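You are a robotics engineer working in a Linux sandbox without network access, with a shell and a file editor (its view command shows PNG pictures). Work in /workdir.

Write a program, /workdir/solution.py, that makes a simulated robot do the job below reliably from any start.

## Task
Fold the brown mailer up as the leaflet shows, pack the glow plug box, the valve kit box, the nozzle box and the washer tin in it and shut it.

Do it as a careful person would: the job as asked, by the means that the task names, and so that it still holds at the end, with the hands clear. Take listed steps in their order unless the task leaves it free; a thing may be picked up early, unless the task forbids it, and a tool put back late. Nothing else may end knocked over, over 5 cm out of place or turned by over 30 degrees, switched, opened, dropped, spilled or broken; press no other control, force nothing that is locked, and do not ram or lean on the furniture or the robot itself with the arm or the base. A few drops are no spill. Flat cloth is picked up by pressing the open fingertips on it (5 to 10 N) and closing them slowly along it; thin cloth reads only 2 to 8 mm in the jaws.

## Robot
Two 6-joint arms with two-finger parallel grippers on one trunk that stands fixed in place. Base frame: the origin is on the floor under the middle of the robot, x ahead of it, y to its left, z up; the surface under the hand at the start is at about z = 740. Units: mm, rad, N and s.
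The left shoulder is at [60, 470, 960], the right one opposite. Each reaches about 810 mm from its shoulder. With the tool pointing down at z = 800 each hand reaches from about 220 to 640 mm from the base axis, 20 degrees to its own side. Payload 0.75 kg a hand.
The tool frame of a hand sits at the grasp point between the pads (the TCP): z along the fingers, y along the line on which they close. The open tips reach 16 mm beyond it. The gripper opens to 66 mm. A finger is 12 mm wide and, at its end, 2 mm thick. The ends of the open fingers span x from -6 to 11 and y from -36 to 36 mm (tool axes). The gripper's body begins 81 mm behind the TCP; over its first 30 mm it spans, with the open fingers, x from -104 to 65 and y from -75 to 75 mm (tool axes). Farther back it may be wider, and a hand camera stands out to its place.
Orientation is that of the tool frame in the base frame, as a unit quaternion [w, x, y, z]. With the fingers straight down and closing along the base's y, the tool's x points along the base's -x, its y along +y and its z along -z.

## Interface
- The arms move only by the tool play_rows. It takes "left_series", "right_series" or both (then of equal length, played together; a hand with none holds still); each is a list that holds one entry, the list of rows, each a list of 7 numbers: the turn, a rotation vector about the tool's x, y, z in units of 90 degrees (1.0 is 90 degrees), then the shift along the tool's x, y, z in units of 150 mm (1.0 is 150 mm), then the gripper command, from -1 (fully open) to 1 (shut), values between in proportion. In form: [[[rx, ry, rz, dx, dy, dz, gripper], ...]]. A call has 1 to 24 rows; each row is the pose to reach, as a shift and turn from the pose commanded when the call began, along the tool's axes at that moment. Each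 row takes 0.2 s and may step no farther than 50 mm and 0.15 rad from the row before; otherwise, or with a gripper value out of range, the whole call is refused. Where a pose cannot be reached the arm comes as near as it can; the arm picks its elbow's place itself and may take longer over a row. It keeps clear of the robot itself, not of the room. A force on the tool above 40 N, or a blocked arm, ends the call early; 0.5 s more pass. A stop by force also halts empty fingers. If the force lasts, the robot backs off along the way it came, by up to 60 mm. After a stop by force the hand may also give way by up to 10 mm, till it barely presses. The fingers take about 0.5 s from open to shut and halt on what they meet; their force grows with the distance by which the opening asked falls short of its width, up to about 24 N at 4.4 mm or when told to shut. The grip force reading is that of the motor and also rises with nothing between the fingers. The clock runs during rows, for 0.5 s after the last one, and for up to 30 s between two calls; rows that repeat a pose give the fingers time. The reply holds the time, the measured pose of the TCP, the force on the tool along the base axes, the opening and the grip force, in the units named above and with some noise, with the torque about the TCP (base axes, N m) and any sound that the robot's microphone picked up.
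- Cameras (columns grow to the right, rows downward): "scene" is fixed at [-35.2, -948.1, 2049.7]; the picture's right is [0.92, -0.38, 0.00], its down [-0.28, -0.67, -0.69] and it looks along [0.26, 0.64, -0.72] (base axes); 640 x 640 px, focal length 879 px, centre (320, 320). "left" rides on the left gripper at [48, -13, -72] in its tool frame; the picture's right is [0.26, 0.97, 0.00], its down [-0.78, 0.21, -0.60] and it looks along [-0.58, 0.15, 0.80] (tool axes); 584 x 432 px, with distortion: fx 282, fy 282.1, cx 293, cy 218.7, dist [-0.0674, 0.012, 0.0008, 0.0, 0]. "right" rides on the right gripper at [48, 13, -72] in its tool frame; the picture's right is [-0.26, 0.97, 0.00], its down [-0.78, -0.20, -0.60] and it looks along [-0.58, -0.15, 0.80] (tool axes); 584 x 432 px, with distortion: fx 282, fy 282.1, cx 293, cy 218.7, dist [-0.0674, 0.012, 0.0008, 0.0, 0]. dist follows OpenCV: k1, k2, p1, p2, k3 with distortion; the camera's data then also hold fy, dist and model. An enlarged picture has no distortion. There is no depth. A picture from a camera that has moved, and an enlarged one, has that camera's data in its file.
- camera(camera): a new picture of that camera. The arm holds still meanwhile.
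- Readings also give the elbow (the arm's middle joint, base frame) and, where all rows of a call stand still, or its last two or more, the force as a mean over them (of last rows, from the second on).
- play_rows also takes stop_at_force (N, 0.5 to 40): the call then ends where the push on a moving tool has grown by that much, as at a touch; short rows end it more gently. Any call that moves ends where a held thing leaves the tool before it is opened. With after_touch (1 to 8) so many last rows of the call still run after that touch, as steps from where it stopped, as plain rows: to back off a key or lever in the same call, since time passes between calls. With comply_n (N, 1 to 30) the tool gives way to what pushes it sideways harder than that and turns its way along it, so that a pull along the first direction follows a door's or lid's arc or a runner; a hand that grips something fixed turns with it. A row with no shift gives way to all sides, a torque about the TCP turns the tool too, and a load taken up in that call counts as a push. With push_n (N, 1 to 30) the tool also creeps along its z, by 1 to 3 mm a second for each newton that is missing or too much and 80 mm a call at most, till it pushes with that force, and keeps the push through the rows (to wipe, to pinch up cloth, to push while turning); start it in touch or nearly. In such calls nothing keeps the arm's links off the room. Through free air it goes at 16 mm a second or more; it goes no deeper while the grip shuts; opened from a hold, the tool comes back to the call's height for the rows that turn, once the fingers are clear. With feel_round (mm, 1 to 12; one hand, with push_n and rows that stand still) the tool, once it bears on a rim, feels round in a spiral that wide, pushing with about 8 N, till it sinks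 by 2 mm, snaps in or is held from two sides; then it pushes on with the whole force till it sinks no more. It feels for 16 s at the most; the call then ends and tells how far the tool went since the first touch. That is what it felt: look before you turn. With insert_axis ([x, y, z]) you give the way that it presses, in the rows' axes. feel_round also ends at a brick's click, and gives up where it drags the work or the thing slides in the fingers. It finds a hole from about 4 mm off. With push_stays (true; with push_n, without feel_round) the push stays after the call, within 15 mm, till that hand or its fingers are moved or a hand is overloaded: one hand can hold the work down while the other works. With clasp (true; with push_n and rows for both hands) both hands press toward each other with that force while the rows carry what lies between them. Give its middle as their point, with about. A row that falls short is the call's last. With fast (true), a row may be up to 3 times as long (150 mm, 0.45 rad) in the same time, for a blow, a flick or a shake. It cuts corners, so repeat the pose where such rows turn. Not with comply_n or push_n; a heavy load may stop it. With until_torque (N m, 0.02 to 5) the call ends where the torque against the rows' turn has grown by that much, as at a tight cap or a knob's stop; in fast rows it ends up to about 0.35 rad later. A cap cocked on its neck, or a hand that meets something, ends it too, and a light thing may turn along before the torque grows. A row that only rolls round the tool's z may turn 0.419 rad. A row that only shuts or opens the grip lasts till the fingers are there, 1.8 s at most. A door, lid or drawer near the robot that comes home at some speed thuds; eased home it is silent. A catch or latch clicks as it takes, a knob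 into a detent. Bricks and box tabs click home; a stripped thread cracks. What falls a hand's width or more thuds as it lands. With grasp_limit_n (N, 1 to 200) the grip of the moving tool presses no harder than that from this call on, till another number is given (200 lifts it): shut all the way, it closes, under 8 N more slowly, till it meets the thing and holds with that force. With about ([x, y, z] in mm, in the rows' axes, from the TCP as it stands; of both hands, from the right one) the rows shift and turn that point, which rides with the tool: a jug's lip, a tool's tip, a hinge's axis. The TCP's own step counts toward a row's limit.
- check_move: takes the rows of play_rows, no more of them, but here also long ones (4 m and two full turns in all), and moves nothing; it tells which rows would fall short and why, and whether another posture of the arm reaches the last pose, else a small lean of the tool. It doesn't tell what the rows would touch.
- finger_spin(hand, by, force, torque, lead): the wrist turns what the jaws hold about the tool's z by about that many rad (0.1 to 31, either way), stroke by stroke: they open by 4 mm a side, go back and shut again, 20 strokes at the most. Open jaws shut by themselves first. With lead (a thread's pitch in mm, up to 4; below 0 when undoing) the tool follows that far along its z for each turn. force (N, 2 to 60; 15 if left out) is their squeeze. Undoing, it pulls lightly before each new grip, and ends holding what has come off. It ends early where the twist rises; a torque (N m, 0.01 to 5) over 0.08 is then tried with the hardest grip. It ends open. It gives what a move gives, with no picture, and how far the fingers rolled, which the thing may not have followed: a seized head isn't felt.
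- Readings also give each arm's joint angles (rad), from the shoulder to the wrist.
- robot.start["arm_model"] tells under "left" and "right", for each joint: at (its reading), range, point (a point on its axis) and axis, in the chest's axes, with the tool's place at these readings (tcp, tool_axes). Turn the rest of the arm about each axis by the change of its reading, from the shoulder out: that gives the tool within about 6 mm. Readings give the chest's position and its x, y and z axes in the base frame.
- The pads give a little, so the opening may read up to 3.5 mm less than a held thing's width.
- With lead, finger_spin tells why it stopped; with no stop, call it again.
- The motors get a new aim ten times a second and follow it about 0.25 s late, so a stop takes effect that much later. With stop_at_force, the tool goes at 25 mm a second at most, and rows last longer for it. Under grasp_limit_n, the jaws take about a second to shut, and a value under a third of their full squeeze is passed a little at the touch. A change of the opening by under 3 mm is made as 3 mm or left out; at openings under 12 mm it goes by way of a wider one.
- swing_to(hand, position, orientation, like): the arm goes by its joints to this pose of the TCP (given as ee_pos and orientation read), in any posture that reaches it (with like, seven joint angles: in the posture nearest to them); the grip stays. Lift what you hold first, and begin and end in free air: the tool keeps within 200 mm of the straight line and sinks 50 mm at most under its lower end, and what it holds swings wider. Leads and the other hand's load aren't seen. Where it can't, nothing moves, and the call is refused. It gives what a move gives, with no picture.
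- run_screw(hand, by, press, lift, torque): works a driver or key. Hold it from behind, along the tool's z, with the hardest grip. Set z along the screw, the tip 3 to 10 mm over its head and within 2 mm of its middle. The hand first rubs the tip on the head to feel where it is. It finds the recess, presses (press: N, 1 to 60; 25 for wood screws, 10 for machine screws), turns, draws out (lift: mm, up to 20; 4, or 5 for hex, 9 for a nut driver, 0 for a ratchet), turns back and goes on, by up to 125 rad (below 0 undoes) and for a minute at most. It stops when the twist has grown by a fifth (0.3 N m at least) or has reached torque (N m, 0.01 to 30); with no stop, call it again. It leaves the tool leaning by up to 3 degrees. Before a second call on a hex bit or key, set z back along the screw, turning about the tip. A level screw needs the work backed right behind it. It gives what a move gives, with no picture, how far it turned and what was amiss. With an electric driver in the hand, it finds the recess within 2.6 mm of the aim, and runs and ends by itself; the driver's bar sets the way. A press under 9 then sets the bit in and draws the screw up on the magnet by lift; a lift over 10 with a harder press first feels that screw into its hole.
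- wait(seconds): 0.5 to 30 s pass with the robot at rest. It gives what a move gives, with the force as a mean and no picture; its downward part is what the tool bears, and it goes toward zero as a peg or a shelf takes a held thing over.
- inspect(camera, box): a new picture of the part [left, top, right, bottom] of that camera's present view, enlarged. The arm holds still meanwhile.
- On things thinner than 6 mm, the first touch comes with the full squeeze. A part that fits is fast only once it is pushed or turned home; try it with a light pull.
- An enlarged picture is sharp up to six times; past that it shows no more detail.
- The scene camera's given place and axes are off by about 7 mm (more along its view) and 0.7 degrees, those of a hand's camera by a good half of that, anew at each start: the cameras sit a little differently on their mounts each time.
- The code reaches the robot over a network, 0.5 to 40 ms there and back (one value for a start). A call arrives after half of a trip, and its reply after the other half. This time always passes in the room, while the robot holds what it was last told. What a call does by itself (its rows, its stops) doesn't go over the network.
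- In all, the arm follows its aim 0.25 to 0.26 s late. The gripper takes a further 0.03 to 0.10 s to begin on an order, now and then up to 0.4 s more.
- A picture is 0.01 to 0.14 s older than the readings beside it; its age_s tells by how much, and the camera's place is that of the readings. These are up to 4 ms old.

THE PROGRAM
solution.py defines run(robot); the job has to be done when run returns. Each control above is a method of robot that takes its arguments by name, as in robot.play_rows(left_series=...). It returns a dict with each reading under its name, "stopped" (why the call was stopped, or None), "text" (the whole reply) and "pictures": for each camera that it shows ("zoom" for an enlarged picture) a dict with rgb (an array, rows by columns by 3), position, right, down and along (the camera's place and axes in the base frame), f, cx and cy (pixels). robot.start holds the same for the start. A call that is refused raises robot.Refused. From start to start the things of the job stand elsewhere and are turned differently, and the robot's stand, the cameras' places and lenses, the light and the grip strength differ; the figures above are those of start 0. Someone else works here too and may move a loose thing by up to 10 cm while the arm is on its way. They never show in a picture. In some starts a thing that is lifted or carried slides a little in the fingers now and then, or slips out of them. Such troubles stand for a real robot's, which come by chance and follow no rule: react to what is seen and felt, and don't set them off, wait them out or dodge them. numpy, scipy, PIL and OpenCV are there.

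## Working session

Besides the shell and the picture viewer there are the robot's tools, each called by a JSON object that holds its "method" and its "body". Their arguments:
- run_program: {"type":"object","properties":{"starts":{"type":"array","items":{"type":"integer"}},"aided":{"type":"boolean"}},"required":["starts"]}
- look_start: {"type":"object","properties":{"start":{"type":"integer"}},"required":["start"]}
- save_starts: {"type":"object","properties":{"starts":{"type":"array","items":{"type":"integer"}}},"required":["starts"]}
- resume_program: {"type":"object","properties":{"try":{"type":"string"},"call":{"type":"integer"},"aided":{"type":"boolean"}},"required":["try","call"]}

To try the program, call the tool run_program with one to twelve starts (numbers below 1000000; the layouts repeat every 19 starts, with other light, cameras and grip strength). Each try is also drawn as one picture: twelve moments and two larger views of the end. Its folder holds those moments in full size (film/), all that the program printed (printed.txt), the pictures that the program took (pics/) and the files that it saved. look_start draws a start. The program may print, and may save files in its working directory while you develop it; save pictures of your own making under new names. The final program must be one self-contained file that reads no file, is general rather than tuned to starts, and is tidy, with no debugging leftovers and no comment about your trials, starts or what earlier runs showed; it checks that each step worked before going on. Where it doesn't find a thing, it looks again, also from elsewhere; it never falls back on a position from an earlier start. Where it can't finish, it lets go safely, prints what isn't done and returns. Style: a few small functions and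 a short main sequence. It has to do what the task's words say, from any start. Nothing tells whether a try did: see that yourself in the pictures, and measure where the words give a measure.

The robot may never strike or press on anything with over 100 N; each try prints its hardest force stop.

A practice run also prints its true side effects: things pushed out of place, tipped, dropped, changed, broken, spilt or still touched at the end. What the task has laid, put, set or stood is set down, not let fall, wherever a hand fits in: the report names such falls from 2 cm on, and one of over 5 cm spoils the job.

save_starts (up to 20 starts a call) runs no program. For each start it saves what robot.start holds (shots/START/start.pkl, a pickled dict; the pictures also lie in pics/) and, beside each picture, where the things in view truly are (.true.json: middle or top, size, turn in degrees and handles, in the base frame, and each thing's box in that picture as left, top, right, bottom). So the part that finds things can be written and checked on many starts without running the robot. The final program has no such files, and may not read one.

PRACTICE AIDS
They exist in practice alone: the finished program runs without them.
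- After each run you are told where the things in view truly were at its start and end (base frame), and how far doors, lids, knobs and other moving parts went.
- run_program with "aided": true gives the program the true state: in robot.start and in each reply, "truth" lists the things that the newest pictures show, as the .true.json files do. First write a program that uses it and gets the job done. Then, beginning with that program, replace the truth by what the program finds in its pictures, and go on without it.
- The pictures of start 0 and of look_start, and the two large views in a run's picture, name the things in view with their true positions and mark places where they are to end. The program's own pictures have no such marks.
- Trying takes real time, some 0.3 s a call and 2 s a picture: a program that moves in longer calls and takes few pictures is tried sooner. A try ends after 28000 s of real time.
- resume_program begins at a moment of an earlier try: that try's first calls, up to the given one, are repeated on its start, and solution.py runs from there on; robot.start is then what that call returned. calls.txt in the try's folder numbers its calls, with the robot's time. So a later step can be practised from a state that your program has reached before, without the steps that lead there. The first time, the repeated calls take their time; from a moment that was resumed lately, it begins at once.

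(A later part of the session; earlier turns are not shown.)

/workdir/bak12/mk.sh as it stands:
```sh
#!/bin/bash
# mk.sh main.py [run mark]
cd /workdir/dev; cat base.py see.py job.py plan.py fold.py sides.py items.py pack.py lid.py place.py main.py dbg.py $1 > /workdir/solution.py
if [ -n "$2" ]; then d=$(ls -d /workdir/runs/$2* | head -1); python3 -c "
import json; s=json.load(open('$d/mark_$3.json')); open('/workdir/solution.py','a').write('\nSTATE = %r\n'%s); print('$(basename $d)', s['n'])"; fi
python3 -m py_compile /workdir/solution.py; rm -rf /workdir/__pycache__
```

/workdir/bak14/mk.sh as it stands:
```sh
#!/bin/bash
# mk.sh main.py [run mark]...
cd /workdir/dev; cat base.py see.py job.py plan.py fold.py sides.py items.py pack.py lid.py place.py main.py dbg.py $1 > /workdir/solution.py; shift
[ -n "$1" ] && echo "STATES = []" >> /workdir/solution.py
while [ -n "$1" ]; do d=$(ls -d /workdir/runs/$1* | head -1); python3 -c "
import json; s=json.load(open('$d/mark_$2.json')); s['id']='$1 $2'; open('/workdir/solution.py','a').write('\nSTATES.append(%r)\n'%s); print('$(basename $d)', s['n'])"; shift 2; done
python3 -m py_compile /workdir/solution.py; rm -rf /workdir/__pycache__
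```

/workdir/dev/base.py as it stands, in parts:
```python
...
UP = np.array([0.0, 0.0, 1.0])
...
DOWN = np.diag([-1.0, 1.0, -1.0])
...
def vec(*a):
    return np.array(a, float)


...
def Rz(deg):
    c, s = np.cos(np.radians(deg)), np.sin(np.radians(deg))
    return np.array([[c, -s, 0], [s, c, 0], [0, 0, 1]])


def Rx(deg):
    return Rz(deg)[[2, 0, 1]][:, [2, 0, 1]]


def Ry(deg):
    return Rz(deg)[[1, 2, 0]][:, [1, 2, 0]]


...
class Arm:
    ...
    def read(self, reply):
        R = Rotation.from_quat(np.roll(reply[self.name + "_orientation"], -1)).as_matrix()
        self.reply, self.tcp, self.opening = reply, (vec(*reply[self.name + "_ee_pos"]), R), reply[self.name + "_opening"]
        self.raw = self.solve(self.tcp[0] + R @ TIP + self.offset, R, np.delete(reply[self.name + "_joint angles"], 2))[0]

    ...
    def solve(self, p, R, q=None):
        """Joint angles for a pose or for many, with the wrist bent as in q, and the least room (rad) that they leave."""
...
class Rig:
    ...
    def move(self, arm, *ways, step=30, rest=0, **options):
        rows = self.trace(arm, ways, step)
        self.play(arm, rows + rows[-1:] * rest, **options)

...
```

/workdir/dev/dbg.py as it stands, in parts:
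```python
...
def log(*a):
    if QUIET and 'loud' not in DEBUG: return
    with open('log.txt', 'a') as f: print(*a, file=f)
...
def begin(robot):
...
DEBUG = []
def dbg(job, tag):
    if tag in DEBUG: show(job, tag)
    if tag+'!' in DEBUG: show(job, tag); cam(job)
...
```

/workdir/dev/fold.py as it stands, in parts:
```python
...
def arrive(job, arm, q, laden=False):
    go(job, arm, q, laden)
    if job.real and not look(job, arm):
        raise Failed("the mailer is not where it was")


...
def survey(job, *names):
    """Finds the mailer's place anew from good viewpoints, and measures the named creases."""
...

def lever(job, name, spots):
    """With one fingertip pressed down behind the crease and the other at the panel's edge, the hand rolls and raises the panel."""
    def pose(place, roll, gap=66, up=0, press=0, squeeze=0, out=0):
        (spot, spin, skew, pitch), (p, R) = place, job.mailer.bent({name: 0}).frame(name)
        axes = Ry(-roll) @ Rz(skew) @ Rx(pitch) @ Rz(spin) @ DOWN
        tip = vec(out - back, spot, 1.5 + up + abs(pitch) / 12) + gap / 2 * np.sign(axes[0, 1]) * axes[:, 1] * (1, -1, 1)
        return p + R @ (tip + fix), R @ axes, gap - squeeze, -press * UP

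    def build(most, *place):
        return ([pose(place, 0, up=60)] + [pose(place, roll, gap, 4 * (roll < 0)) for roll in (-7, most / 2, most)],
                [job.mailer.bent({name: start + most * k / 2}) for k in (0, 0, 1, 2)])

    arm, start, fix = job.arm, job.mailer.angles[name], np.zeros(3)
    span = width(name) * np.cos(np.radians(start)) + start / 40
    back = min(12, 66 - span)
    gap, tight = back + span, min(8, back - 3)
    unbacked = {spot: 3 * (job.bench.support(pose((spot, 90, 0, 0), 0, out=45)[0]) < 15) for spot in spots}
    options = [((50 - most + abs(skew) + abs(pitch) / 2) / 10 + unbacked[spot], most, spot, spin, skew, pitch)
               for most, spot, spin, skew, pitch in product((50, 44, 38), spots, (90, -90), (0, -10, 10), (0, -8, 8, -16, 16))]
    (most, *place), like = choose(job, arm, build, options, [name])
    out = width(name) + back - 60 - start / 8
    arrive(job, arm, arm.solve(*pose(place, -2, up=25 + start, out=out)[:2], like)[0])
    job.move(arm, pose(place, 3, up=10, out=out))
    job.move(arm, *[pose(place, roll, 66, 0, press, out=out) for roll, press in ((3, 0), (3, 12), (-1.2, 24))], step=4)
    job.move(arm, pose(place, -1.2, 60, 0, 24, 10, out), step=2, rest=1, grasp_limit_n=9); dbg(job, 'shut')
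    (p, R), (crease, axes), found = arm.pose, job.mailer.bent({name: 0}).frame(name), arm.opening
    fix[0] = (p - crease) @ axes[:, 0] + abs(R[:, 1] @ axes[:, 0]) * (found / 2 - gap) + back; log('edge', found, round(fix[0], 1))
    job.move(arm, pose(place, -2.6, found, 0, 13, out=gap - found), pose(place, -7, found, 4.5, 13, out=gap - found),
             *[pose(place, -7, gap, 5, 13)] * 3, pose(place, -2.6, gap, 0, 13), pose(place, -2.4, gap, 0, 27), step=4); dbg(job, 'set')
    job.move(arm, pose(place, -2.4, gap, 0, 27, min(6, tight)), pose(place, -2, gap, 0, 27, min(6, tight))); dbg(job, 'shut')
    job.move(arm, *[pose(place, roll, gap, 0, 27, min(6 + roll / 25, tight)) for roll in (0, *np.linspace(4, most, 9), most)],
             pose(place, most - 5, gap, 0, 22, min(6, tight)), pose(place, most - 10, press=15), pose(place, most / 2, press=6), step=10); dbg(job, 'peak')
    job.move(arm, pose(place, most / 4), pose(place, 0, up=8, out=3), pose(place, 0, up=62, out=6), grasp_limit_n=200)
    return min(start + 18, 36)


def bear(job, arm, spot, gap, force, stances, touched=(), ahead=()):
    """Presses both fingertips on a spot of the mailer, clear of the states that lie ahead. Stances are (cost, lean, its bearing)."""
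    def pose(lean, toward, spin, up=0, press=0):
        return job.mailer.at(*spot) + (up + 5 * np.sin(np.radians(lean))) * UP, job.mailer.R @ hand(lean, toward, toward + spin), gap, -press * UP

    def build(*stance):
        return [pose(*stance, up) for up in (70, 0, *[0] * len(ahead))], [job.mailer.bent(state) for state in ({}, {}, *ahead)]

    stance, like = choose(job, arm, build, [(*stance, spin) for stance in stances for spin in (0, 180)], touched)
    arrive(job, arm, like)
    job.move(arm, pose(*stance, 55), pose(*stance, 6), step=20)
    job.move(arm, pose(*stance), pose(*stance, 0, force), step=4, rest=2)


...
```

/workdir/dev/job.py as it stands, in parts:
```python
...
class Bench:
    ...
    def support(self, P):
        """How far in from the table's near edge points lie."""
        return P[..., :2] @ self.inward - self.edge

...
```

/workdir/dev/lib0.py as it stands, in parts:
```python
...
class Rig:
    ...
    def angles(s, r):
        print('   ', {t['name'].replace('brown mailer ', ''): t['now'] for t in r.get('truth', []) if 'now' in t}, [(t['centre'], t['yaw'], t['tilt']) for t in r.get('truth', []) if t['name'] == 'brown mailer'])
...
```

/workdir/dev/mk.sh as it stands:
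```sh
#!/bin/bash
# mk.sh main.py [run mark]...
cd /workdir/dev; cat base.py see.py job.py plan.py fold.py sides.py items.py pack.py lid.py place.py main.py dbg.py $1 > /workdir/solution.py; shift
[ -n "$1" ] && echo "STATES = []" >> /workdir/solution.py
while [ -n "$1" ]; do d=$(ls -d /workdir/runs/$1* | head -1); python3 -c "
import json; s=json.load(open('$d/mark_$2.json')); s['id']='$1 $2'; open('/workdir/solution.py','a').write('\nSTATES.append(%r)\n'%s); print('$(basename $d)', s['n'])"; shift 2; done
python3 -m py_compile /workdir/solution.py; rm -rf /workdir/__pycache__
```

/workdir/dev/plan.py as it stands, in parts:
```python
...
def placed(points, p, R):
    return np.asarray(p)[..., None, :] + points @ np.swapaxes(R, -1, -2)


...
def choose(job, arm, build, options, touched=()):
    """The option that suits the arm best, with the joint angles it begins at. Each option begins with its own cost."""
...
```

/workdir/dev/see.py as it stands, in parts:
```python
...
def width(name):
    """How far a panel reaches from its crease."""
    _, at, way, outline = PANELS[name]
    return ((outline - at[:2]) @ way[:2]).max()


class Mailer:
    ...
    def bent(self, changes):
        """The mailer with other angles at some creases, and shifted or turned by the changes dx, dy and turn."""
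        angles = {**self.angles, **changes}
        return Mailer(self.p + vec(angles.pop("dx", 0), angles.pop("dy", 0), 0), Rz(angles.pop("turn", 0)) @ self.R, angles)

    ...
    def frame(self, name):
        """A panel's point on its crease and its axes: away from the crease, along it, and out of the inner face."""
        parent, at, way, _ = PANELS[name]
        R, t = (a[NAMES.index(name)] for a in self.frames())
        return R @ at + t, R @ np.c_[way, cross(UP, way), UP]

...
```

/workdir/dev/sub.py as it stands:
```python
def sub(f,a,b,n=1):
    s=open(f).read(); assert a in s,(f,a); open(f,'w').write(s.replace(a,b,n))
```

```bash
cd /workdir/dev; cat sides.py place.py main.py m20.py m21.py
```

```text
def until(job, name, least, action, *arguments):
    """Repeats an action, which tells the angle it should leave, till the camera shows a crease bent far enough."""
    for k in range(5):
        if job.mailer.angles[name] >= least - 1.5 * k:
            return
        job.mailer.angles[name] = action(job, name, *arguments)
        survey(job, name, *["lid"] * (name == "flap"))
    raise Failed(f"the {name} panel does not stay folded")


def hold(job, side):
    """The right hand keeps the mailer from sliding, by a side that is finished or still flat."""
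    s = 1 if side == "L" else -1
    if job.held != side:
        stand_back(job)
        if "outer" + side in job.locked:
            stances = [(abs(lean - 62) / 15 + abs(skew) / 15, lean, 90 * s + skew) for lean in (62, 55, 48) for skew in (0, -8, 8)]
            bear(job, job.right, (-14, 82 * s, 61), 48, 22, stances, job.locked)
        else:
            stances = [(abs(lean - 42) / 50 + abs(skew) / 100, lean, 90 * s + skew) for lean in (52, 42, 30, 15) for skew in range(-45, 46, 15)]
            bear(job, job.right, (0, 187 * s, 3), 66, 27, stances, ahead=[{"back": angle} for angle in (80, 105, 130)])
        job.held = side


def heave(job, name):
    """Raises the back wall, and the lid with it, by its ear."""
    if job.mailer.angles[name] < 8:
        until(job, "back earL", 29, lever, (7,))
    hold(job, "R")
    grips, ways = [(abs(slant + 37) / 30, 18, -3, slant) for slant in range(-55, -19, 6)], []
    for peak, first, middle, last in ((95, 60, 50, 30), (95, 60, 40, 15), (95, 48, 36, 15), (87, 68, 58, 44)):
        ear = first, (2 * first + middle) / 3, middle, (middle + last) / 2, last, last
        way = "back earL", grips, {name: (job.mailer.angles[name], 25, 50, 70, peak, 46), "back earL": ear}, [name, "wingL"]
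        ways.append((rehearse(job, job.mailer, twist, *way), way))
        if ways[-1][0] < 2:
            break
    twist(job, *min(ways, key=lambda w: w[0])[1])
    return 45


def fold_wall(job, name):
    start = job.mailer.angles[name]
    if name == "back":
        sweep(job, "lid", [(v / 100 - 0.2, (30, 30, 22, -10), (v, 20)) for v in (20, 70)], {name: (start - 11, 160 + 4 * (start > 70))}, 0.15, ["wingL", "back", "flap"], 25)
    else:
        sweep(job, name, [(0, 44, 68), (0.3, 44, 45)], {name: (start * 0.9, 156 + 4 * (start > 70))}, 0.25 * (start < 70), dwell=12)
    return 84


def lift_ear(job):
    """Raises the ear by which the blank is moved and its back wall lifted, if it lies handy."""
    if rehearse(job, job.mailer, lever, "back earL", (7,)) < 2:
        until(job, "back earL", 31, lever, (7,))


def lift_front(job):
    until(job, "front", 30, lever, (-40, 40))


def raise_front(job):
    hold(job, "R")
    until(job, "front", 82, fold_wall)


def lift_back(job):
    until(job, "back", 38, heave)


def raise_back(job):
    until(job, "innerL", 24, lever, (0, -4, 4))
    hold(job, "R")
    until(job, "back", 83, fold_wall)


def fold_ear(job, name, v):
    sweep(job, name, [(0, (41, 38), v)], {name: (job.mailer.angles[name] - 14, 160)}, 0.5 * (job.mailer.angles[name] < 20))
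    return 88


def fold_side(job, side):
    s, names, ears = 1 if side == "L" else -1, [part + side for part in ("outer", "top", "inner")], ["back ear" + side, "front ear" + side]
    course = lambda *rows: dict(zip(names, zip(*rows)))
    grips = lambda u, best: [(abs(slant - best) / 50 + abs(v - best) / 100, u, s * v, s * slant) for slant in range(-16, 41, 8) for v in (8, 20, 32)]
    hold(job, "R" if side == "L" else "L")
    if job.mailer.angles[names[0]] < 25:
        until(job, names[2], 21 if job.locked else 16, lever, (0, -4, 4))
        for ear, v in zip(ears, (16, -16)):
            until(job, ear, 80, fold_ear, s * v)
        twist(job, names[2], grips(37, 8), course((2, 6, 62), (45, 6, 50), (92, 3, 28), (46, 2, 36)))
    if job.mailer.angles[names[1]] < 25:
        twist(job, names[2], grips(-11, 32), course((62, 0, 3), (42, 60, 0), (34, 94, 0), (64, 58, 0), (48, 48, 10)), names + ears + ["front", "back"])
        job.mailer.angles.update(zip(names, (45, 44, 21)))
    if not job.locked:
        sweep(job, "front", [(0, 44, 50), (0, 44, -40)], {"front": (68, 100)}, 0, ears, 1)
        sweep(job, "flap", [(0, 20, 20)], {"back": (70, 98)}, 0.2, ["lid"], 1)
        job.mailer.angles.update(front=84, back=84)
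    roll_over(job, side)
    if "click" not in job.heard:
        job.mailer.angles.update(zip(names, (55, 48, 52)))
        raise Failed("the side wall's tabs did not click home")
    job.locked += names + ears + ["front", "back"] * bool(job.locked)
    job.mailer.angles.update(dict.fromkeys(job.locked, 90))


def footprint(mailer):
    """Points on the outline of the mailer's low parts, in its own axes."""
    P = Mailer(np.zeros(3), np.eye(3), mailer.angles).rim(1e5 * UP)[0][::2]
    return P[P[:, 2] < 45]


def passage(mailer, target, angle):
    """The course that turns the mailer by an angle about the middle of its footprint while it takes it to a place."""
    P, f = footprint(mailer), np.linspace(0, 1, 3 + int(abs(angle) / 20))
    middle = (P.min(0) + P.max(0)) / 2 @ mailer.R.T
    swung = np.array([middle - Rz(a) @ middle for a in f * angle])
    dx, dy, _ = (swung + np.outer(f, target.p - mailer.p - swung[-1])).T
    return {"dx": dx, "dy": dy, "turn": f * angle}


def handles(mailer):
    """The raised panels by which the mailer can be moved."""
    return ["front"] if mailer.angles["front"] > 60 else [name for name in ("back earL", "front") if mailer.angles[name] > 23]


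def tow(job, course, name):
    """Slides the mailer along a course by a raised panel."""
    angle, (u, spots) = job.mailer.angles[name], (34, (0, -30, 30)) if name == "front" else (26, (5,))
    grips = [(abs(slant) / 40 + abs(v) / 80, u, v, slant) for slant in (0, -15, 15, -30, 30) for v in spots]
    course = {key: (0, *values, values[-1]) for key, values in course.items()}
    twist(job, name, grips, {**course, name: [max(angle, 56)] * len(course["turn"])})
    job.mailer.angles[name] = angle
    survey(job, *[name] * bool(angle < 70))


def drag(job, course):
    """Slides the flat blank straight to the end of a course by a press on it."""
    way = vec(course["dx"][-1], course["dy"][-1], 0)
    bear(job, job.arm, (40, 0, 3), 66, 13, UPRIGHT)
    job.move(job.arm, (job.arm.chain(job.arm.aim)[0] + way,), step=10, rest=1)
    job.mailer.p = job.mailer.p + way
    let_go(job, job.arm)
    survey(job)


def shift(job, course):
    names = handles(job.mailer)
    if len(names) > 1:
        names.sort(key=lambda name: rehearse(job, job.mailer, tow, course, name))
    tow(job, course, names[0]) if names else drag(job, course)


def rehearse(job, mailer, action, *arguments):
    """How hard the hardest move of an action would be with the mailer in some place."""
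    rehearsal = Rehearsal(job, mailer); QUIET.append(1)
    try:
        action(rehearsal, *arguments)
        return max(rehearsal.costs)
    except Failed as why:
        WHY[:] = [why, len(rehearsal.costs)]
        return np.inf
    finally: QUIET.pop(); SCAN[:] = np.round(rehearsal.costs[1:], 1)


def places(job, facings, ahead, held):
    """Free places for the mailer, likeliest first: near one of the facings, about that far ahead, and with the spot held (y) in the right hand's reach."""
    mailer, bench, found = job.mailer.levelled(), job.bench, []
    p = np.array(list(product(range(324, 517, 12), range(-24, 397, 6), [TABLE])))
    (x, y, _), outline = p.T, footprint(mailer)
    for bearing in mailer.bearing + np.arange(0, 360, 5 if handles(mailer) else 360):
        P = placed(outline, p, Rz(bearing))
        clear = np.minimum(bench.aside(P), bench.support(P) + 0.25 * np.linalg.norm(outline, axis=1)).min(1)
        askew = np.min([abs((bearing - facing + 180) % 360 - 180) for facing in facings], 0)
        stretch = np.linalg.norm((p + held * Rz(bearing)[:, 1] - job.right.points[1])[:, :2], axis=1)
        elbow_room = bench.aside(p - 265 * np.sign(held) * Rz(bearing)[:, 1] + 45 * UP)
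        cost = (askew / 12 + ((x - ahead) / 45) ** 2 + ((y - 180) / 110) ** 2 + (stretch - 640).clip(0) ** 2 / 900 * bool(held)
                + (30 - clear).clip(0) ** 2 / 250 + (20 - elbow_room).clip(0) / 15)
        found += [(c, *at, bearing) for c, at in zip(cost[clear > 0], p[clear > 0])]
    found = np.array(found).reshape(-1, 5)
    while len(found):
        best = found[found[:, 0].argmin()]
        yield Mailer(best[1:4], Rz(best[4]), mailer.angles)
        found = found[np.linalg.norm((found - best)[:, 1:] * (1, 1, 1, 4), axis=1) > 36]


def arrange(job, stage, wish):
    """Moves the mailer, if need be, to where a rehearsal shows that the hands can do a stage with ease. Tells whether it did."""
    def clear(course):
        return min(job.bench.aside(placed(outline, m.p, m.R)).min() for m in map(mailer.bent, steps(course, 8)))

    def hardship(m):
        return rehearse(job, m, *stage) + max(0, 372 - m.p[0]) / 20

    mailer = job.mailer.levelled()
    outline, best = footprint(mailer), (hardship(mailer) - 0.5, None); log('here', mailer.p, round(mailer.bearing), best[0], np.array(SCAN), WHY)
    if best[0] < 1.9:
        return False
    stand_back(job)
    for k, target in zip(range(16), places(job, *wish)):
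        if best[0] < 1.5 + k / 4:
            break
        angle = round(target.bearing - mailer.bearing + 180) % 360 - 180
        for course in [passage(mailer, target, a) for a in (angle, angle - np.copysign(360, angle)) if abs(a) < 250]:
            cost = max(min(0, clear({"turn": (0, 0)})) - clear(course), 0) / 4; log('way', target.p, round(target.bearing), round(course["turn"][-1]), round(cost, 1))
            if cost < 4 and (cost := max(cost, rehearse(job, mailer, shift, course))) < best[0]:
                best = min(best, (max(cost, hardship(target)), course), key=lambda b: b[0]); log('there', round(cost, 1), best[0], np.array(SCAN), WHY)
                if cost < 1.5:
                    break
    if np.isinf(best[0]):
        raise Failed("there is no place where the hands can do it")
    if best[1]:
        shift(job, best[1])
        job.mailer = job.mailer.levelled()
    return bool(best[1])


def stand_back(job):
    """Lets go of whatever the hands hold or press, and parks them."""
    job.held = None
    for arm in job.arms:
        with suppress(Failed):
            if arm.taken_from:
                put_back(job, arm)
            elif arm.load.any():
                let_go(job, arm)
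            elif off_fingers(*arm.pose, arm.opening, job.mailer.rim(1e5 * UP)[0]) < 25:
                job.move(arm, (None, None, max(arm.opening, 24)), rest=2)
                withdraw(job, arm, 90)
        park(job, arm)


TRIES = 3
STAGES = (("find the mailer", (get_ready,), None),
          ("lift an ear", (lift_ear,), None),
          ("lift the front wall", (lift_front,), ((10,), 410, -185)),
          ("fold up the front wall", (raise_front,), ((10,), 410, -185)),
          ("lift the back wall", (lift_back,), ((12,), 400, -185)),
          ("fold up the back wall", (raise_back,), ((12,), 400, -185)),
          ("fold the left side", (fold_side, "L"), ((-18,), 425, -185)),
          ("fold the left wing", (wing, "L"), ((-8,), 400, -185)),
          ("fold the right side", (fold_side, "R"), ((172,), 390, 82)),
          ("fold the right wing", (wing, "R"), ((172,), 385, 82)),
          ("find the things", (find_things,), None),
          ("pack the things", (pack,), ((15, 195), 380, 0)),
          ("shut the lid", (shut,), ((15, 200), 400, 0)))


def attempt(job, stage, wish):
    """Does a stage. After a mishap it looks at the mailer anew and goes on from what it sees."""
    for k in range(TRIES):
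        try:
            if k and job.bench:
                stand_back(job)
                survey(job, *loose(job))
            if wish and arrange(job, stage, wish):
                arrange(job, stage, wish)
            return stage[0](job, *stage[1:])
        except (Failed, job.robot.Refused) as why:
            log('FAILED', why)
            if k == TRIES - 1:
                raise


def finish(job, first=0, last=99):
    for k, (task, stage, wish) in list(enumerate(STAGES))[first:last]:
        try:
            job.robot.limit = job.robot.clock + LIMITS[k]
            attempt(job, stage, wish); mark(job, 's%d' % k)
        except (Failed, job.robot.Refused) as why:
            print(f"Not done: {', '.join(task for task, *_ in STAGES[k:])}. The reason: {why}.")
            break
    if job.bench:
        stand_back(job)
def run(robot):
    job = begin(robot)
    try: finish(job, globals().get('FIRST', 0))
    except RuntimeError as e:
        if 'overtime' not in str(e): raise
    cam(job, 'scene'); zoom(job, job.mailer.p, 500)
def run(robot):
    job = begin(robot); DEBUG[:] = ['shut!', 'set!', 'peak']
    job.mailer.angles['front'] = lever(job, 'front', (-40, 40)); survey(job, 'front')
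```

```bash
cd /workdir/dev; cat dbg.py; cat lg.sh; cat lv.py; cat fk.sh
```

```text
import json, base64, zlib, pickle
np.set_printoptions(precision=1, suppress=True, linewidth=200)
QUIET = []; WHY = []
def log(*a):
    if QUIET and 'loud' not in DEBUG: return
    with open('log.txt', 'a') as f: print(*a, file=f)
ABBR = lambda n: ''.join(w[0] for w in n.replace('brown mailer ', '').split()).upper()
JOBS = [None]
LIMITS = [200, 200, 260, 300, 360, 400, 600, 330, 650, 330, 150, 900, 400]
class Spy:
    clock, limit = 0, 1e9
    def __init__(s, robot, n): s.robot, s.n, s.start, s.Refused, s.T, s.scene, s.line = robot, n, robot.start, robot.Refused, {}, None, ''
    def __getattr__(s, name):
        def call(**k):
            try: r = getattr(s.robot, name)(**k)
            except s.Refused as e:
                log('  REFUSED', name, e); raise
            s.n += 1; s.last = r; s.clock = r.get('clock') or s.clock
            if s.clock > s.limit: s.limit = 1e9; log('OVERTIME', s.clock); raise RuntimeError('overtime')
            if 'scene' in r.get('pictures', {}): s.scene = r['pictures']['scene']
            extra = [l for l in r['text'].split('\n') if l and not l.startswith(('left_', 'right_', 'chest', 'clock', 'left joints', 'right joints', 'stops so'))]
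            if (extra or r['stopped']) and name not in ('camera', 'inspect'): log('  TXT', s.n, r.get('clock'), extra, r['stopped'])
            if r.get('truth'):
                T = {t['name']: t for t in r['truth']}; s.T.update(T); b = T.get('brown mailer')
                line = ' '.join('%s=%.0f' % (ABBR(n), t['now']) for n, t in sorted(T.items()) if 'now' in t and abs(t['now']) > .5) + ' ' + str(b and (*b['centre'], b['yaw']+90, b['tilt']))
                new = {ABBR(n): t['now'] for n, t in s.T.items() if 'now' in t}; old = s.line or {}
                if b: new.update(x=b['centre'][0], y=b['centre'][1], z=b['centre'][2], yaw=b['yaw']+90, tilt=b['tilt'])
                for k in ('nozzle box', 'valve kit box', 'glow plug box', 'washer tin'):
                    if k in T: new.update({k[:2]+'x': T[k]['centre'][0], k[:2]+'y': T[k]['centre'][1], k[:2]+'z': T[k]['centre'][2], k[:2]+'t': T[k]['tilt']})
                ch = {k: v for k, v in new.items() if abs(v - old.get(k, 0)) > (2.5 if v > 20 else 1.5)}
                if ch: log('   #%d' % s.n, ' '.join('%s=%.0f' % kv for kv in ch.items()))
                s.line = {**old, **ch}
            return r
        return call
def cam(job, c=None): job.robot.camera(camera=c or job.arm.name)
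def zoom(job, P, size):
    s = job.robot
    if s.scene is None: s.camera(camera='scene')
    c = s.scene; d = np.asarray(P, float)-c['position']; z = d@c['along']
    u, v = c['cx']+c['f']*(d@c['right'])/z, c['cy']+c['f']*(d@c['down'])/z; w = size/2*c['f']/z
    u = np.clip(u, w, 640-w); v = np.clip(v, w, 640-w)
    s.inspect(camera='scene', box=[int(u-w), int(v-w), int(u+w), int(v+w)])
def show(job, tag='', arm=None):
    if not job.real: return
    arm = arm or job.arm; m = job.mailer; p, R = arm.pose; pa, Ra = arm.chain(arm.aim)[:2]; r = arm.reply; h = R[:, 1]*arm.opening/2
    log(tag, r['clock'], 'tips', m.R.T@(p+h-m.at(0, 0)), m.R.T@(p-h-m.at(0, 0)), 'err', m.R.T@(p-pa), 'F', m.R.T@np.array(r.get(arm.name+'_mean force', r[arm.name+'_wrist_force'])), 'T', m.R.T@np.array(r[arm.name+'_torque'])*10, 'op', arm.opening, r[arm.name+'_finger_force'])
def overlay(view, m, tag):
    im = np.ascontiguousarray(view.picture['rgb'][..., ::-1]); im = (255*(im/255.)**.8).astype('u1')
    idx, ok = view.matched
    for (u, v), o in zip(view.project(m.rim(view.p)[0][idx]), ok): cv2.circle(im, (int(u*16), int(v*16)), 14, (255, 255, 0) if o else (0, 0, 255), -1, cv2.LINE_AA, 4)
    cv2.imwrite('ov_%s.jpg' % tag, im)
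def plain(o):
    if isinstance(o, Bench): return {'B': base64.b64encode(zlib.compress(pickle.dumps({k: np.round(v).astype('i2') if np.ndim(v) == 2 else v for k, v in vars(o).items()}))).decode()}
    if isinstance(o, Thing): return {'TH': plain(dict(name=o.name, p=o.p, bearing=o.bearing))}
    if isinstance(o, np.ndarray): return {'@': o.tolist()}
    if isinstance(o, tuple): return {'()': [plain(x) for x in o]}
    if isinstance(o, list): return [plain(x) for x in o]
    if isinstance(o, dict): return {k: plain(v) for k, v in o.items()}
    return o.item() if isinstance(o, np.generic) else o
def unplain(o):
    if isinstance(o, list): return [unplain(x) for x in o]
    if not isinstance(o, dict): return o
    if 'TH' in o:
        d = unplain(o['TH']); t = Thing(*[r for r in THINGS if r[0] == d['name']][0]); t.p, t.bearing = d['p'], d['bearing']; return t
    if 'B' in o:
        b = Bench.__new__(Bench); vars(b).update(pickle.loads(zlib.decompress(base64.b64decode(o['B'])))); return b
    return np.array(o['@']) if '@' in o else tuple(unplain(x) for x in o['()']) if '()' in o else {k: unplain(v) for k, v in o.items()}
ARMKEYS = 'offset q0 limits points axes R0 p0 zero lean load cmd aim gap mount lens wrist links taken_from'.split()
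def mark(job, name, quiet=False):
    st = dict(n=job.robot.n, clock=job.robot.clock, arms=[{k: getattr(a, k) for k in ARMKEYS} for a in job.arms], place=(job.mailer.p, job.mailer.R), angles=job.mailer.angles, arm=job.arm.name,
              more={k: v for k, v in vars(job).items() if k not in ('robot', 'left', 'right', 'arms', 'arm', 'mailer', 'heard', 'costs')})
    json.dump(plain(st), open('mark_%s.json' % name, 'w')); log('@%s' % name) if quiet else log('== mark', name, job.robot.n, job.robot.clock)
def begin(robot):
    st = unplain(globals().get('STATE'))
    if 'STATES' in globals(): st = min(unplain(STATES), key=lambda s: abs(s['clock'] - (robot.start.get('clock') or s['clock'])) + sum(np.abs(a['aim'] - a['zero'] - np.delete(robot.start[h + '_joint angles'], 2)).sum() for h, a in zip(('left', 'right'), s['arms']))); log('state', st['id']); globals()['ID'] = st['id']
    spy = Spy(robot, st['n'] if st else 0); spy.last = robot.start; spy.clock = robot.start.get('clock') or (st or {}).get('clock', 0)
    if not st:
        JOBS[0] = Job(spy); return JOBS[0]
    job = JOBS[0] = Job.__new__(Job); job.robot, job.heard, job.arms, job.locked, job.costs, job.things, job.vacated, job.held = spy, '', [], [], [], [Thing(*r) for r in THINGS], [], None
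    for name, d in zip(('left', 'right'), st['arms']):
        a = Arm.__new__(Arm); a.name, a.side = name, 1 if name == 'left' else -1; a.offset = np.zeros(3); a.taken_from = None; vars(a).update(d); a.taken_from = a.taken_from or ()
        if 'links' not in d:
            t, _, _, (_, s, e, _, w, _) = a.chain(np.zeros(6)); u = e-s; a.wrist, a.links = t-w, (np.linalg.norm(u), np.linalg.norm(w-e), np.arctan2(u[0], u[2]))
        a.read(robot.start); job.arms.append(a)
    spy.start = {**robot.start, 'pictures': {h: robot.start.get('pictures', {}).get(h) or spy.camera(camera=h)['pictures'][h] for h in ('left', 'right')}} if 'ake' not in str(type(robot)) else robot.start
    job.left, job.right = job.arms; job.arm = getattr(job, st['arm']); job.mailer = Mailer(*st['place'], st['angles']); vars(job).update(st['more'])
    return job
TRUE = {'front': 'front wall', 'back': 'back wall', 'lid': 'lid', 'flap': 'tuck flap'}
for s_, w_ in (('L', 'left'), ('R', 'right')):
    TRUE.update({k+s_: w_+' '+v for k, v in {'front ear': 'front ear', 'back ear': 'back ear', 'wing': 'lid wing', 'outer': 'outer wall', 'top': 'wall top', 'inner': 'inner wall'}.items()})
def truth(job):
    for k, v in TRUE.items():
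        t = job.robot.T.get('brown mailer '+v)
        if t: job.mailer.angles[k] = t['now']
DEBUG = []
def dbg(job, tag):
    if tag in DEBUG: show(job, tag)
    if tag+'!' in DEBUG: show(job, tag); cam(job)
PARTS = [1, 1]
QMIN = [0.7]
def T(job, *names): return {n: job.robot.T.get('brown mailer ' + TRUE[n], {}).get('now') for n in names}
FAKE = lambda job: 'ake' in str(type(job.robot.robot))
CLEAR = []
def why(job, arm, w, m, touched):
    c = crowding(job, arm, *w[:3], m, touched); names = ['room', 'floor', 'rival']
    names += [min(NAMES, key=lambda n: off_body(*w[:2], cloud(m, [n]))), min(set(NAMES) - set(touched), key=lambda n: off_fingers(*w[:3], cloud(m, [n]))) + '/f']
    return '%s=%.1f' % (names[np.argmin(CLEAR)], c) if c > .3 else ''
def explain(job, arm, build, options, touched):
    if QUIET and 'loud' not in DEBUG: return
    for o, bend in product(options, (1, -1)):
        ways, ms = build(*o); out = []
        for w, m in zip(ways, ms):
            q, room = arm.solve(*w[:2], np.full(6, bend)); s = strain(q, room); jump = len(out) and np.abs(q - q_).max() > 1.3; q_ = q; out.append('JUMP' * int(jump) + ('%s' % q[2:] if s > .9 or 'q' in DEBUG else '') + why(job, arm, w, m, touched) * (bend > 0))
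        log('  why', o, bend, '|'.join(out))
def draw_bench(job, path='bench.png'):
    b = job.bench; im = np.dstack([np.where(b.clear < 0, b.height * 2, 0), np.where(b.clear > 0, 80 + b.clear / 2, 0), 150 * (b.board > 0) + 100 * (b.support(np.indices(b.clear.shape).transpose(1, 2, 0) * 4 + b.corner) < 0)]).clip(0, 255).astype('u1')
    for i, j in ((job.mailer.rim(UP * 1e5)[0][:, :2] - b.corner) / 4).round().astype(int): im[i, j] = 255
    cv2.imwrite(path, im[::-1, ::-1])
def leaning(job, R):
    z = -job.mailer.R.T @ R[:, 2]; lean, toward = np.degrees(np.arccos(np.clip(z[2], -1, 1))), np.degrees(np.arctan2(z[1], z[0]))
    x = turn(Rz(toward) @ vec(0, -np.radians(lean), 0)) @ job.mailer.R.T @ R[:, 0]
    return int(round(lean)), int(round(toward)), int(round(np.degrees(np.arctan2(x[1], x[0]))))
SCAN = []
LAST = []
STROKES = [(6, -24, 22), (12, -32, 27)]
def tab(job, tag):
    if not job.real: return
    s = 'R' if job.locked else 'L'; o, t, i, f, b = [x or 0 for x in T(job, *[n + s for n in ('outer', 'top', 'inner', 'front ear', 'back ear')]).values()]
    a = np.radians(np.cumsum([o, t, i])); L = vec(58, 7, 59)
    show(job, '%s %.1f %.1f %.1f tab %.1f %.1f ears %.0f %.0f' % (tag, o, t, i, 93 + L @ np.cos(a), 1.5 + L @ np.sin(a), f, b))
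#!/bin/bash
# lg.sh run_start width [from-pattern]
d=$(ls -d /workdir/runs/${1:-*} | tail -1); sed -E 's/ +/ /g; s/\[ /[/g; s/\.0([ ,)])/\1/g; s/\. / /g; s/([0-9]\.[0-9]{2})[0-9]+/\1/g; s/\[Failed\(.*//' $d/log.txt | sed -n "/${3:-.}/,\$p" | cut -c1-${2:-150}
import glob,re,sys
for d in sorted(glob.glob('/workdir/runs/'+sys.argv[1]+'*')):
    L=open(d+'/log.txt').read().split('\n'); out=[]; ch=''
    for i,l in enumerate(L):
        if l.startswith('choose'): ch=re.sub(r'[ ]','',l.split('[')[-1][:-1])
        if l.startswith('edge'):
            g=next((x for x in L[i:] if x.startswith('gauge')),'g ? ? ? ?').split()
            out.append('%s(%s) e%s>%s'%(''.join(w[0] for w in g[1:-3])+g[-4][-1],ch,l.split()[1],g[-1]))
    print(d[-2:],' | '.join(out))
#!/bin/bash
cd /workdir/dev; python3 fake.py ${1:-0}; sed -E 's/ +/ /g; s/\[ /[/g' /tmp/fk/log.txt | grep -Ev "^(\{|look|go|cal)" | cut -c1-${2:-260}
```

```bash
cd /workdir; mkdir -p bak16; cp dev/*.py dev/*.sh bak16/; cd dev; cat > e1.py <<'EOF'
from sub import sub
s = open('fold.py').read()
a, b = s.index('def lever('), s.index('def bear(')
new = '''def lever(job, name, spots):
    """With one fingertip pressed down behind the crease and the other at the panel's edge, the hand rolls and raises the panel."""
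    def pose(place, roll, up=0, press=0, shut=False):
        (spot, spin, skew, pitch), (p, R) = place, job.mailer.bent({name: 0}).frame(name)
        axes, gap = Ry(-roll) @ Rz(skew) @ Rx(pitch) @ Rz(spin) @ DOWN, span + back * (1 if shut else 1.6)
        tip = vec(fix - back, spot, 1.5 + up + abs(pitch) / 12) + gap / 2 * np.sign(axes[0, 1]) * axes[:, 1] * (1, -1, 1)
        return p + R @ tip, R @ axes, span + 0.5 - start / 8 if shut else gap, -press * UP - 5 * shut * R[:, 0]

    def build(most, *place):
        return ([pose(place, 0, 60)] + [pose(place, roll) for roll in (-2, most / 2, most)],
                [job.mailer.bent({name: start + most * k / 2}) for k in (0, 0, 1, 2)])

    def miss():
        (p, R), (crease, axes) = arm.pose, job.mailer.bent({name: 0}).frame(name)
        return (p - crease) @ axes[:, 0] - abs(R[:, 1] @ axes[:, 0]) * arm.opening / 2 + back

    arm, start, fix = job.arm, job.mailer.angles[name], 0
    span = width(name) * np.cos(np.radians(start)) + start / 40
    back = min(8, (66 - span) / 1.6)
    unbacked = {spot: 3 * (job.bench.support(placed(vec(70, spot, 0), *job.mailer.bent({name: 0}).frame(name)))[0] < 15) for spot in spots}
    options = [((50 - most + abs(skew) + abs(pitch) / 2) / 10 + unbacked[spot], most, spot, spin, skew, pitch)
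               for most, spot, spin, skew, pitch in product((50, 44, 38), spots, (90, -90), (0, -10, 10), (0, -8, 8, -16, 16))]
    (most, *place), like = choose(job, arm, build, options, [name])
    arrive(job, arm, arm.solve(*pose(place, -2, 25 + start)[:2], like)[0])
    for k in range(4):
        job.move(arm, pose(place, 3, 10))
        job.move(arm, pose(place, 3), pose(place, 3, 0, 12), step=4, rest=1); log('landed', round(miss(), 1), arm.force)
        if abs(miss()) < back / 4 + k / 4 or k == 3:
            break
        fix -= miss()
    press = 27 - np.clip(arm.force[2] - 12, 0, 12)
    job.move(arm, pose(place, -1.2, 0, press - 3), pose(place, -2.4, 0, press), step=4); dbg(job, 'set')
    job.move(arm, pose(place, -2.2, 0, press, True), step=2, rest=1, grasp_limit_n=9); dbg(job, 'shut'); log('edge', arm.opening, round(miss(), 1), arm.force)
    job.move(arm, *[pose(place, roll, 0, press, True) for roll in (0, *np.linspace(4, most, 9), most)],
             pose(place, most - 5, 0, press - 5, True), pose(place, most - 10, 0, press - 12), pose(place, most / 2, 0, 5), step=10); dbg(job, 'peak')
    job.move(arm, pose(place, most / 4), pose(place, 0, 8), pose(place, 0, 62), grasp_limit_n=200)
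    return min(start + 18, 36)


'''
open('fold.py', 'w').write(s[:a] + new + s[b:])
sub('base.py', '''        self.raw = self.solve(self.tcp[0]''', '''        self.force = vec(*reply.get(self.name + "_mean force", reply[self.name + "_wrist_force"]))
        self.raw = self.solve(self.tcp[0]''')
EOF
python3 e1.py; cat lid.py; grep -n "def width" -A4 see.py; grep -n "^PANELS" -B22 -A6 see.py | head -60; cat fake.py | head -60
```

```text
def pinch(job, name, spot, course, slants, grip, touched=()):
    """Bends a crease between the fingertips, which follow a spot on the panel and one on its parent, given by (u, v, the way back from the crease).

    A row of the course holds the lid's angle, the crease's angle, the jaws' slack, the hand's least tilt against the parent and its push."""
    def state(row):
        return job.mailer.bent({"lid": row[0], name: row[1]})

    def pose(row, pitch, lag, flip, out=0):
        (crease, bent), flat = state(row).frame(name), state((row[0], 0)).frame(name)[1]
        tip = bent @ vec(*spot[:2], -1.5)
        x, _, z = tip @ flat + vec(spot[2], 0, 1.5)
        tilt = max(np.radians(row[3] + lag), np.arctan2(z, x))
        axes, gap = flat @ Ry(-np.degrees(tilt)) @ Rx(pitch), min(66, (z / np.sin(tilt) if tilt > 0.3 else np.hypot(x, z)) + row[2])
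        return crease + tip - axes @ vec(gap / 2, 0, out + abs(pitch) / 12), axes @ Rz(90 * flip), gap, -row[4] * UP

    def build(*option):
        return [pose(course[0], *option, 50)] + [pose(row, *option) for row in course], [job.mailer, *map(state, course)]

    option, like = choose(job, job.arm, build, [(abs(pitch) / 50 + lag / 50, pitch, lag, flip) for pitch, lag in slants for flip in (1, -1)], ["lid", name, *touched])
    arrive(job, job.arm, like)
    job.move(job.arm, pose(course[0], *option), step=15, grasp_limit_n=grip)
    for part in np.array_split(np.vstack([np.linspace(a, b, 5)[1:] for a, b in zip(course, course[1:])]), PARTS[1]):
        job.move(job.arm, *[pose(row, *option) for row in part], step=8); dbg(job, 'pinch')


def fold_wing(job, name):
    s, lid = 1 if name[-1] == "L" else -1, job.mailer.angles["lid"]
    if job.mailer.angles[name] < 55:
        grips = [(abs(slant - 45) / 30, 33, 3 * s, -slant * s) for slant in range(15, 76, 10)]
        twist(job, name, grips, {name: (job.mailer.angles[name], 126, 66)}, ["lid"])
    course = [(job.mailer.angles[name] - 6, 8), (95, 4), (130, 0), (168, 0), *[(168, 0)] * 3, (130, 3), (96, 12)]
    pinch(job, name, (32, 6 * s, 32), [(lid, angle, slack, 55, 0) for angle, slack in course], product(range(-60, 61, 15), (0, 17, 33)), 200)
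    withdraw(job, job.arm, 70)
    return 96


def bend_flap(job, name):
    grips = [(abs(slant) / 40 + abs(v) / 60, 30, v, slant) for slant in range(-30, 31, 15) for v in (0, -20, 20)]
    twist(job, name, grips, {name: (job.mailer.angles[name], 16, 71, 36), "lid": (job.mailer.angles["lid"], 9, 9, 1)}, ["lid"])
    return 35


def wing(job, side):
    if job.mailer.angles["wing" + side] < 88:
        hold(job, "R" if side == "L" else "L")
        until(job, "wing" + side, 90, fold_wing)


def pinch_flap(job, *rest):
    """Pinches the ridge between lid and flap, and goes on through some more rows."""
    lid, flap = job.mailer.angles["lid"], job.mailer.angles["flap"]
    bent = min(lid + 18, 42)
    course = [(lid - 2, flap - 8, 10, 70, 0), (bent - 6, flap + 8, 8, 70, 0), (bent - 2, max(flap + 12, 65), 6, 70, 0),
              (bent, max(flap + 16, 100), 3, 68, 3), (bent + 2, 135, -2, 68, 5), *rest]
    pinch(job, "flap", (33, 0, 34), course, product(range(-30, 31, 10), [0]), 8, ["front"])


def fold_flap(job, name):
    until(job, name, 33, bend_flap)
    lid = job.mailer.angles["lid"]
    pinch_flap(job, (lid + 8, 105, 3, 68, 0), (lid + 2, 75, 12, 70, 0))
    withdraw(job, job.arm, 70)
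    return 80


def tuck(job):
    """The pinched flap is steered in behind the front wall; then the rear finger presses the lid home."""
    pinch_flap(job, (45, 135, -3, 68, 5), (58, 135, -3, 64, 5), (70, 125, -3, 55, 5), (75, 75, 0, 0, 3), (82, 40, 0, 0, 3), (90, 0, 0, 0, 3),
               *[(91, -6, 0, -5, 14)] * 3)
    let_go(job, job.arm)
    job.mailer.angles.update(flap=90, lid=88)
    survey(job, "lid")


def press_lid(job, name):
    bear(job, job.arm, (-36, 0, 60), 20, 15, UPRIGHT, NAMES)
    let_go(job, job.arm)
    return 90


def shut(job):
    make_room(job, job.arm)
    if job.mailer.angles["lid"] < 64:
        survey(job, "flap", "lid")
        until(job, "flap", 55, fold_flap)
        tuck(job)
    if job.mailer.angles["lid"] < 64:
        job.mailer.angles["flap"] = 75
        raise Failed("the flap did not go in behind the front wall")
    until(job, "lid", 87, press_lid)
45:def width(name):
46-    """How far a panel reaches from its crease."""
47-    _, at, way, outline = PANELS[name]
48-    return ((outline - at[:2]) @ way[:2]).max()
49-
18-                ("outer", "base", 0, 93, [(-55.5, 93), (-55.5, 151), (55.5, 151), (55.5, 93)]),
19-                ("top", "outer" + side, 0, 151, [(-55.5, 151), (-52, 158), (52, 158), (55.5, 151)]),
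20-                ("inner", "top" + side, 0, 158, [(-51.5, 158), (-49, 216.5), (49, 216.5), (51.5, 158)])):
21-            found[name + side] = (parent, (x, s * y), (0, s), [(x, s * y) for x, y in outline])
22-    return {name: (parent, vec(*at, 1.5), vec(*way, 0), cv2.convexHull(np.array(outline, "f4"))[:, 0].astype(float))
23-            for name, (parent, at, way, outline) in found.items()}
24-
25-
26-def rims(step=4):
27-    """Points along every panel's outline, with the outward direction and the panel's number."""
28-    rows = []
29-    for k, (_, _, _, outline) in enumerate(PANELS.values()):
30-        for a, b in zip(outline, np.roll(outline, -1, 0)):
31-            length = np.linalg.norm(b - a)
32-            t, n = (b - a) / length, max(1, int((length - 3) / step))
33-            rows += [(*(a + t * (1.5 + f * (length - 3))), 1.5, t[1], -t[0], 0, k) for f in (np.arange(n) + 0.5) / n]
34-    rows = np.array(rows)
35-    x, y = np.abs(rows[:, :2]).T
36-    rows = rows[~((rows[:, 0] < -111) & (y < 13) | (y > 216) & (x > 15) & (x < 41))]
37-    return rows[:, :3], rows[:, 3:6], rows[:, 6].astype(int)
38-
39-
40:PANELS = panels()
41-NAMES = list(PANELS)
42-RIM, RIM_OUT, RIM_PANEL = rims()
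43-
44-
45-def width(name):
46-    """How far a panel reaches from its crease."""
# dry run of solution.py against a kinematic stand-in that draws what the program believes
import sys,pickle,json,numpy as np,os,cv2,traceback
os.makedirs('/tmp/fk',exist_ok=True); os.chdir('/tmp/fk'); open('log.txt','w').close()
ns={}; exec(compile(open('/workdir/solution.py').read(),'/workdir/solution.py','exec'),ns)
from scipy.spatial.transform import Rotation as Rot
class Fake:
    class Refused(Exception): pass
    def __init__(s,n):
        s.start=pickle.load(open(f'/workdir/shots/{n}/start.pkl','rb')); s.things=json.load(open(f'/workdir/shots/{n}/pics/000_scene.true.json'))['things']
        t=[t for t in s.things if t['name']=='brown mailer'][0]; s.place=(*t['centre'][:2],t['yaw']+90)
        s.r={k:v for k,v in s.start.items() if k!='pictures'}; s.A={h:ns['Arm'](h,s.start) for h in ('left','right')}; s.t=0; s.calls=0; s.pics=0; s.trail=[]
        st=ns['unplain'](ns.get('STATE'))
        if st:
            for h,d in zip(('left','right'),st['arms']): s.A[h].raw=d['aim']-d['zero']; s.set(h,*d['cmd']); s.r[h+'_opening']=d['gap']
            s.start.update(s.r)
    def set(s,h,p,R,q=None):
        a=s.A[h]; a.cmd=(p,R); q,m=a.solve(p+R@ns['TIP'],R,a.raw if q is None else q); a.raw=q
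        job=ns['JOBS'][0]
        if job is not None:
            b=getattr(job,h)
            if not hasattr(b,'fix'): pass
        s.r[h+'_joint angles']=np.insert(q,2,0).tolist(); s.r[h+'_ee_pos']=p.tolist(); s.r[h+'_orientation']=np.roll(Rot.from_matrix(R).as_quat(),1).tolist()
    def rep(s):
        job=ns['JOBS'][0]; s.calls+=1; s.r['clock']=round(s.t,1); s.r['text']='clock click'; s.r['stopped']=None
        for a in job.arms: p,R=a.chain(a.aim-a.zero)[:2]; p=p-a.offset; s.r[a.name+'_ee_pos']=(p-R@ns['TIP']).tolist(); s.r[a.name+'_orientation']=np.roll(Rot.from_matrix(R).as_quat(),1).tolist(); s.r[a.name+'_joint angles']=np.insert(a.aim-a.zero,2,0).tolist(); s.r[a.name+'_opening']=max(s.r[a.name+'_opening'],getattr(s,'least',2.5))
        return dict(s.r)
    def play_rows(s,left_series=None,right_series=None,**k):
        for h,S in (('left',left_series),('right',right_series)):
            if S is None: continue
            p0,R0=s.A[h].cmd; pp,RR=p0,R0; n=len(S[0])
            for row in S[0]:
                p=p0+R0@np.array(row[3:6])*150; R=R0@Rot.from_rotvec(np.array(row[:3])*np.pi/2).as_matrix()
                assert np.linalg.norm(p-pp)<50*(3 if k.get('fast') else 1) and Rot.from_matrix(RR.T@R).magnitude()<.15*(3 if k.get('fast') else 1),('step',p-pp,Rot.from_matrix(RR.T@R).magnitude())
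                pp,RR=p,R; s.r[h+'_opening']=33*(1-row[6])
            s.set(h,p,R)
        s.t+=.5+.2*n; return s.rep()
    def swing_to(s,hand,position,orientation,like=None):
        s.set(hand,np.array(position),Rot.from_quat(np.roll(orientation,-1)).as_matrix(),np.delete(like,2)); s.t+=2; return s.rep()
    def wait(s,seconds): s.t+=seconds; return s.rep()
    def camera(s,camera):
        job=ns['JOBS'][0]; pic=dict(s.start['pictures'][camera]); s.pics+=1
        if camera!='scene':
            a=getattr(job,camera); p,R=a.chain(a.raw)[:2]; p,R=p-a.offset+R@a.mount[0],R@a.mount[1]; pic.update(position=p.tolist(),right=R[:,0],down=R[:,1],along=R[:,2])
            m=job.mailer if any(job.mailer.angles.values()) or ns.get('STATE') or np.linalg.norm(job.mailer.p[:2]-s.place[:2])>30 else ns['Mailer'](np.r_[s.place[:2],740],ns['Rz'](s.place[2]))
            v=ns['View'](pic,a.eye(a.q) if ns.get('STATE') or m is job.mailer else None); im=np.zeros_like(pic['rgb']); im[:]=(85,125,95); polys=[]
            for R,t,(_,_,_,o) in zip(*m.frames(),ns['PANELS'].values()):
                o=np.concatenate([np.linspace(a,b,8,endpoint=False) for a,b in zip(o,np.roll(o,-1,0))])
                z=1.5+1.5*np.sign(((v.p-t)@R)[2]-1.5); P=np.c_[o,np.full(len(o),z)]@R.T+t; polys.append((P[:,2].max()>746,-np.linalg.norm(P.mean(0)-v.p),v.project(P),.6+.4*abs(R[:,2]@[.3,.4,.87])))
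            for _,_,uv,k in sorted(polys,key=lambda p:p[:2]): cv2.fillPoly(im,[(uv.clip(-2000,2000)*16).astype('i4')],(205*k,165*k,120*k),cv2.LINE_AA,4)
            pic['rgb']=im
        return dict(clock=s.t,text='',stopped=None,pictures={camera:pic})
    def inspect(s,camera,box): return dict(clock=s.t,text='',stopped=None,pictures={'zoom':s.start['pictures'][camera]})
for n in sys.argv[1:]:
    ns['JOBS'][0]=None; ns['fit_lens']=lambda a,p:setattr(a,'lens',(*a.mount,)[:1]+a.mount[1:]); f=Fake(int(n))
    try: ns['run'](f); print('ok',n,f.calls,'calls',f.pics,'pics',round(f.t),'s')
    except Exception as e: print(n,'FAILED',repr(e),[(f.name,f.lineno) for f in traceback.extract_tb(e.__traceback__)[1:]])
```

```bash
cd /workdir/dev; cat > m21.py <<'EOF'
def run(robot):
    job = begin(robot); DEBUG[:] = ['shut', 'set', 'peak']
    name, spots = ('back earL', (7,)) if ID.endswith('s0') else ('front', (-40, 40))
    for k in range(2): job.mailer.angles[name] = lever(job, name, spots); survey(job, name)
EOF
./mk.sh m21.py 096_start53 s1 096_start59 s0 096_start70 s0; ./lg.sh 096_start62 200 'mark s3' | head -70
```

```text
096_start53 68
096_start59 33
096_start70 64
== mark s3 106 203.8
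here [404.3 27 740 ] 0 inf [3.8 3.8] 
@106
go [0 0.] 0 17
@109
go [0 0.] 0 17
way [384 36 740.] 15 15 0.0
there 0.1 inf [2.8 2.8 0.3] 
way [396 48 740.] 25 25 0.0
there 0.2 inf [2.4 2.4 0.6] 
way [408 18 740.] 10 10 0.0
there 0.3 inf [] 
way [408 18 740.] 20 20 0.0
there 0.4 inf [] 
way [348 42 740.] 10 10 0.0
there 0.9 inf [2 2 0.4] 
way [420 48 740.] 15 15 0.0
there 0.2 inf [3.8 3.8 0.5] 
way [372 66 740.] 20 20 0.0
there 0.1 inf [1.8 1.8 0.4] 
way [384 42 740.] 5 5 0.0
there 0.1 inf [2.7 2.7 0.4] 
way [420 30 740.] 30 30 0.0
there 0.5 inf [] 
way [432 60 740.] 25 25 0.0
there 0.3 inf [3.7 3.8 0.6] 
way [384 0 740.] 25 25 0.0
there 0.5 inf [] 
way [408 24 740.] 0 0 0.0
there 0.1 inf [] 
way [396 36 740.] -5 -5 0.0
there 0.1 inf [3.7 3.7 0.7] 
way [360 18 740.] 20 20 0.0
there 0.2 inf [2.8 2.8 0.5] 
way [420 30 740.] 40 40 0.0
there 0.6 inf [] 
way [408 0 740.] 35 35 0.0
there 0.7 inf [] 
FAILED there is no place where the hands can do it
@111
go [0 0.] 0 16
look 0.92 247 [1.4 1.6 0.7] -0.1
gauge front 82 0.3 83.9
here [405.7 28.6 740 ] 0 inf [3.8 3.8 0.6] 
@113
go [0 0.] 0 16
way [384 36 740.] 15 15 0.0
there 0.1 inf [2.8 2.8 0.3] 
way [396 48 740.] 25 25 0.0
there 0.2 inf [2.4 2.4 0.6] 
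way [408 18 740.] 10 10 0.0
there 0.3 inf [] 
way [408 18 740.] 20 20 0.0
there 0.4 inf [] 
way [348 42 740.] 10 10 0.0
there 0.9 inf [2 2 0.4] 
way [420 48 740.] 15 15 0.0
there 0.2 inf [3.8 3.8 0.5] 
way [372 66 740.] 20 20 0.0
there 0.1 inf [1.8 1.8 0.4] 
way [384 36 740.] 5 5 0.0
there 0.1 inf [2.8 2.8 0.4] 
way [420 30 740.] 30 30 0.0
there 0.5 inf [] 
way [432 60 740.] 25 25 0.0
there 0.3 inf [3.7 3.8 0.6] 
way [396 36 740.] -5 -5 0.0
there 0.1 inf [3.7 3.7 0.7] 
way [384 0 740.] 25 25 0.0
there 0.5 inf [] 
```

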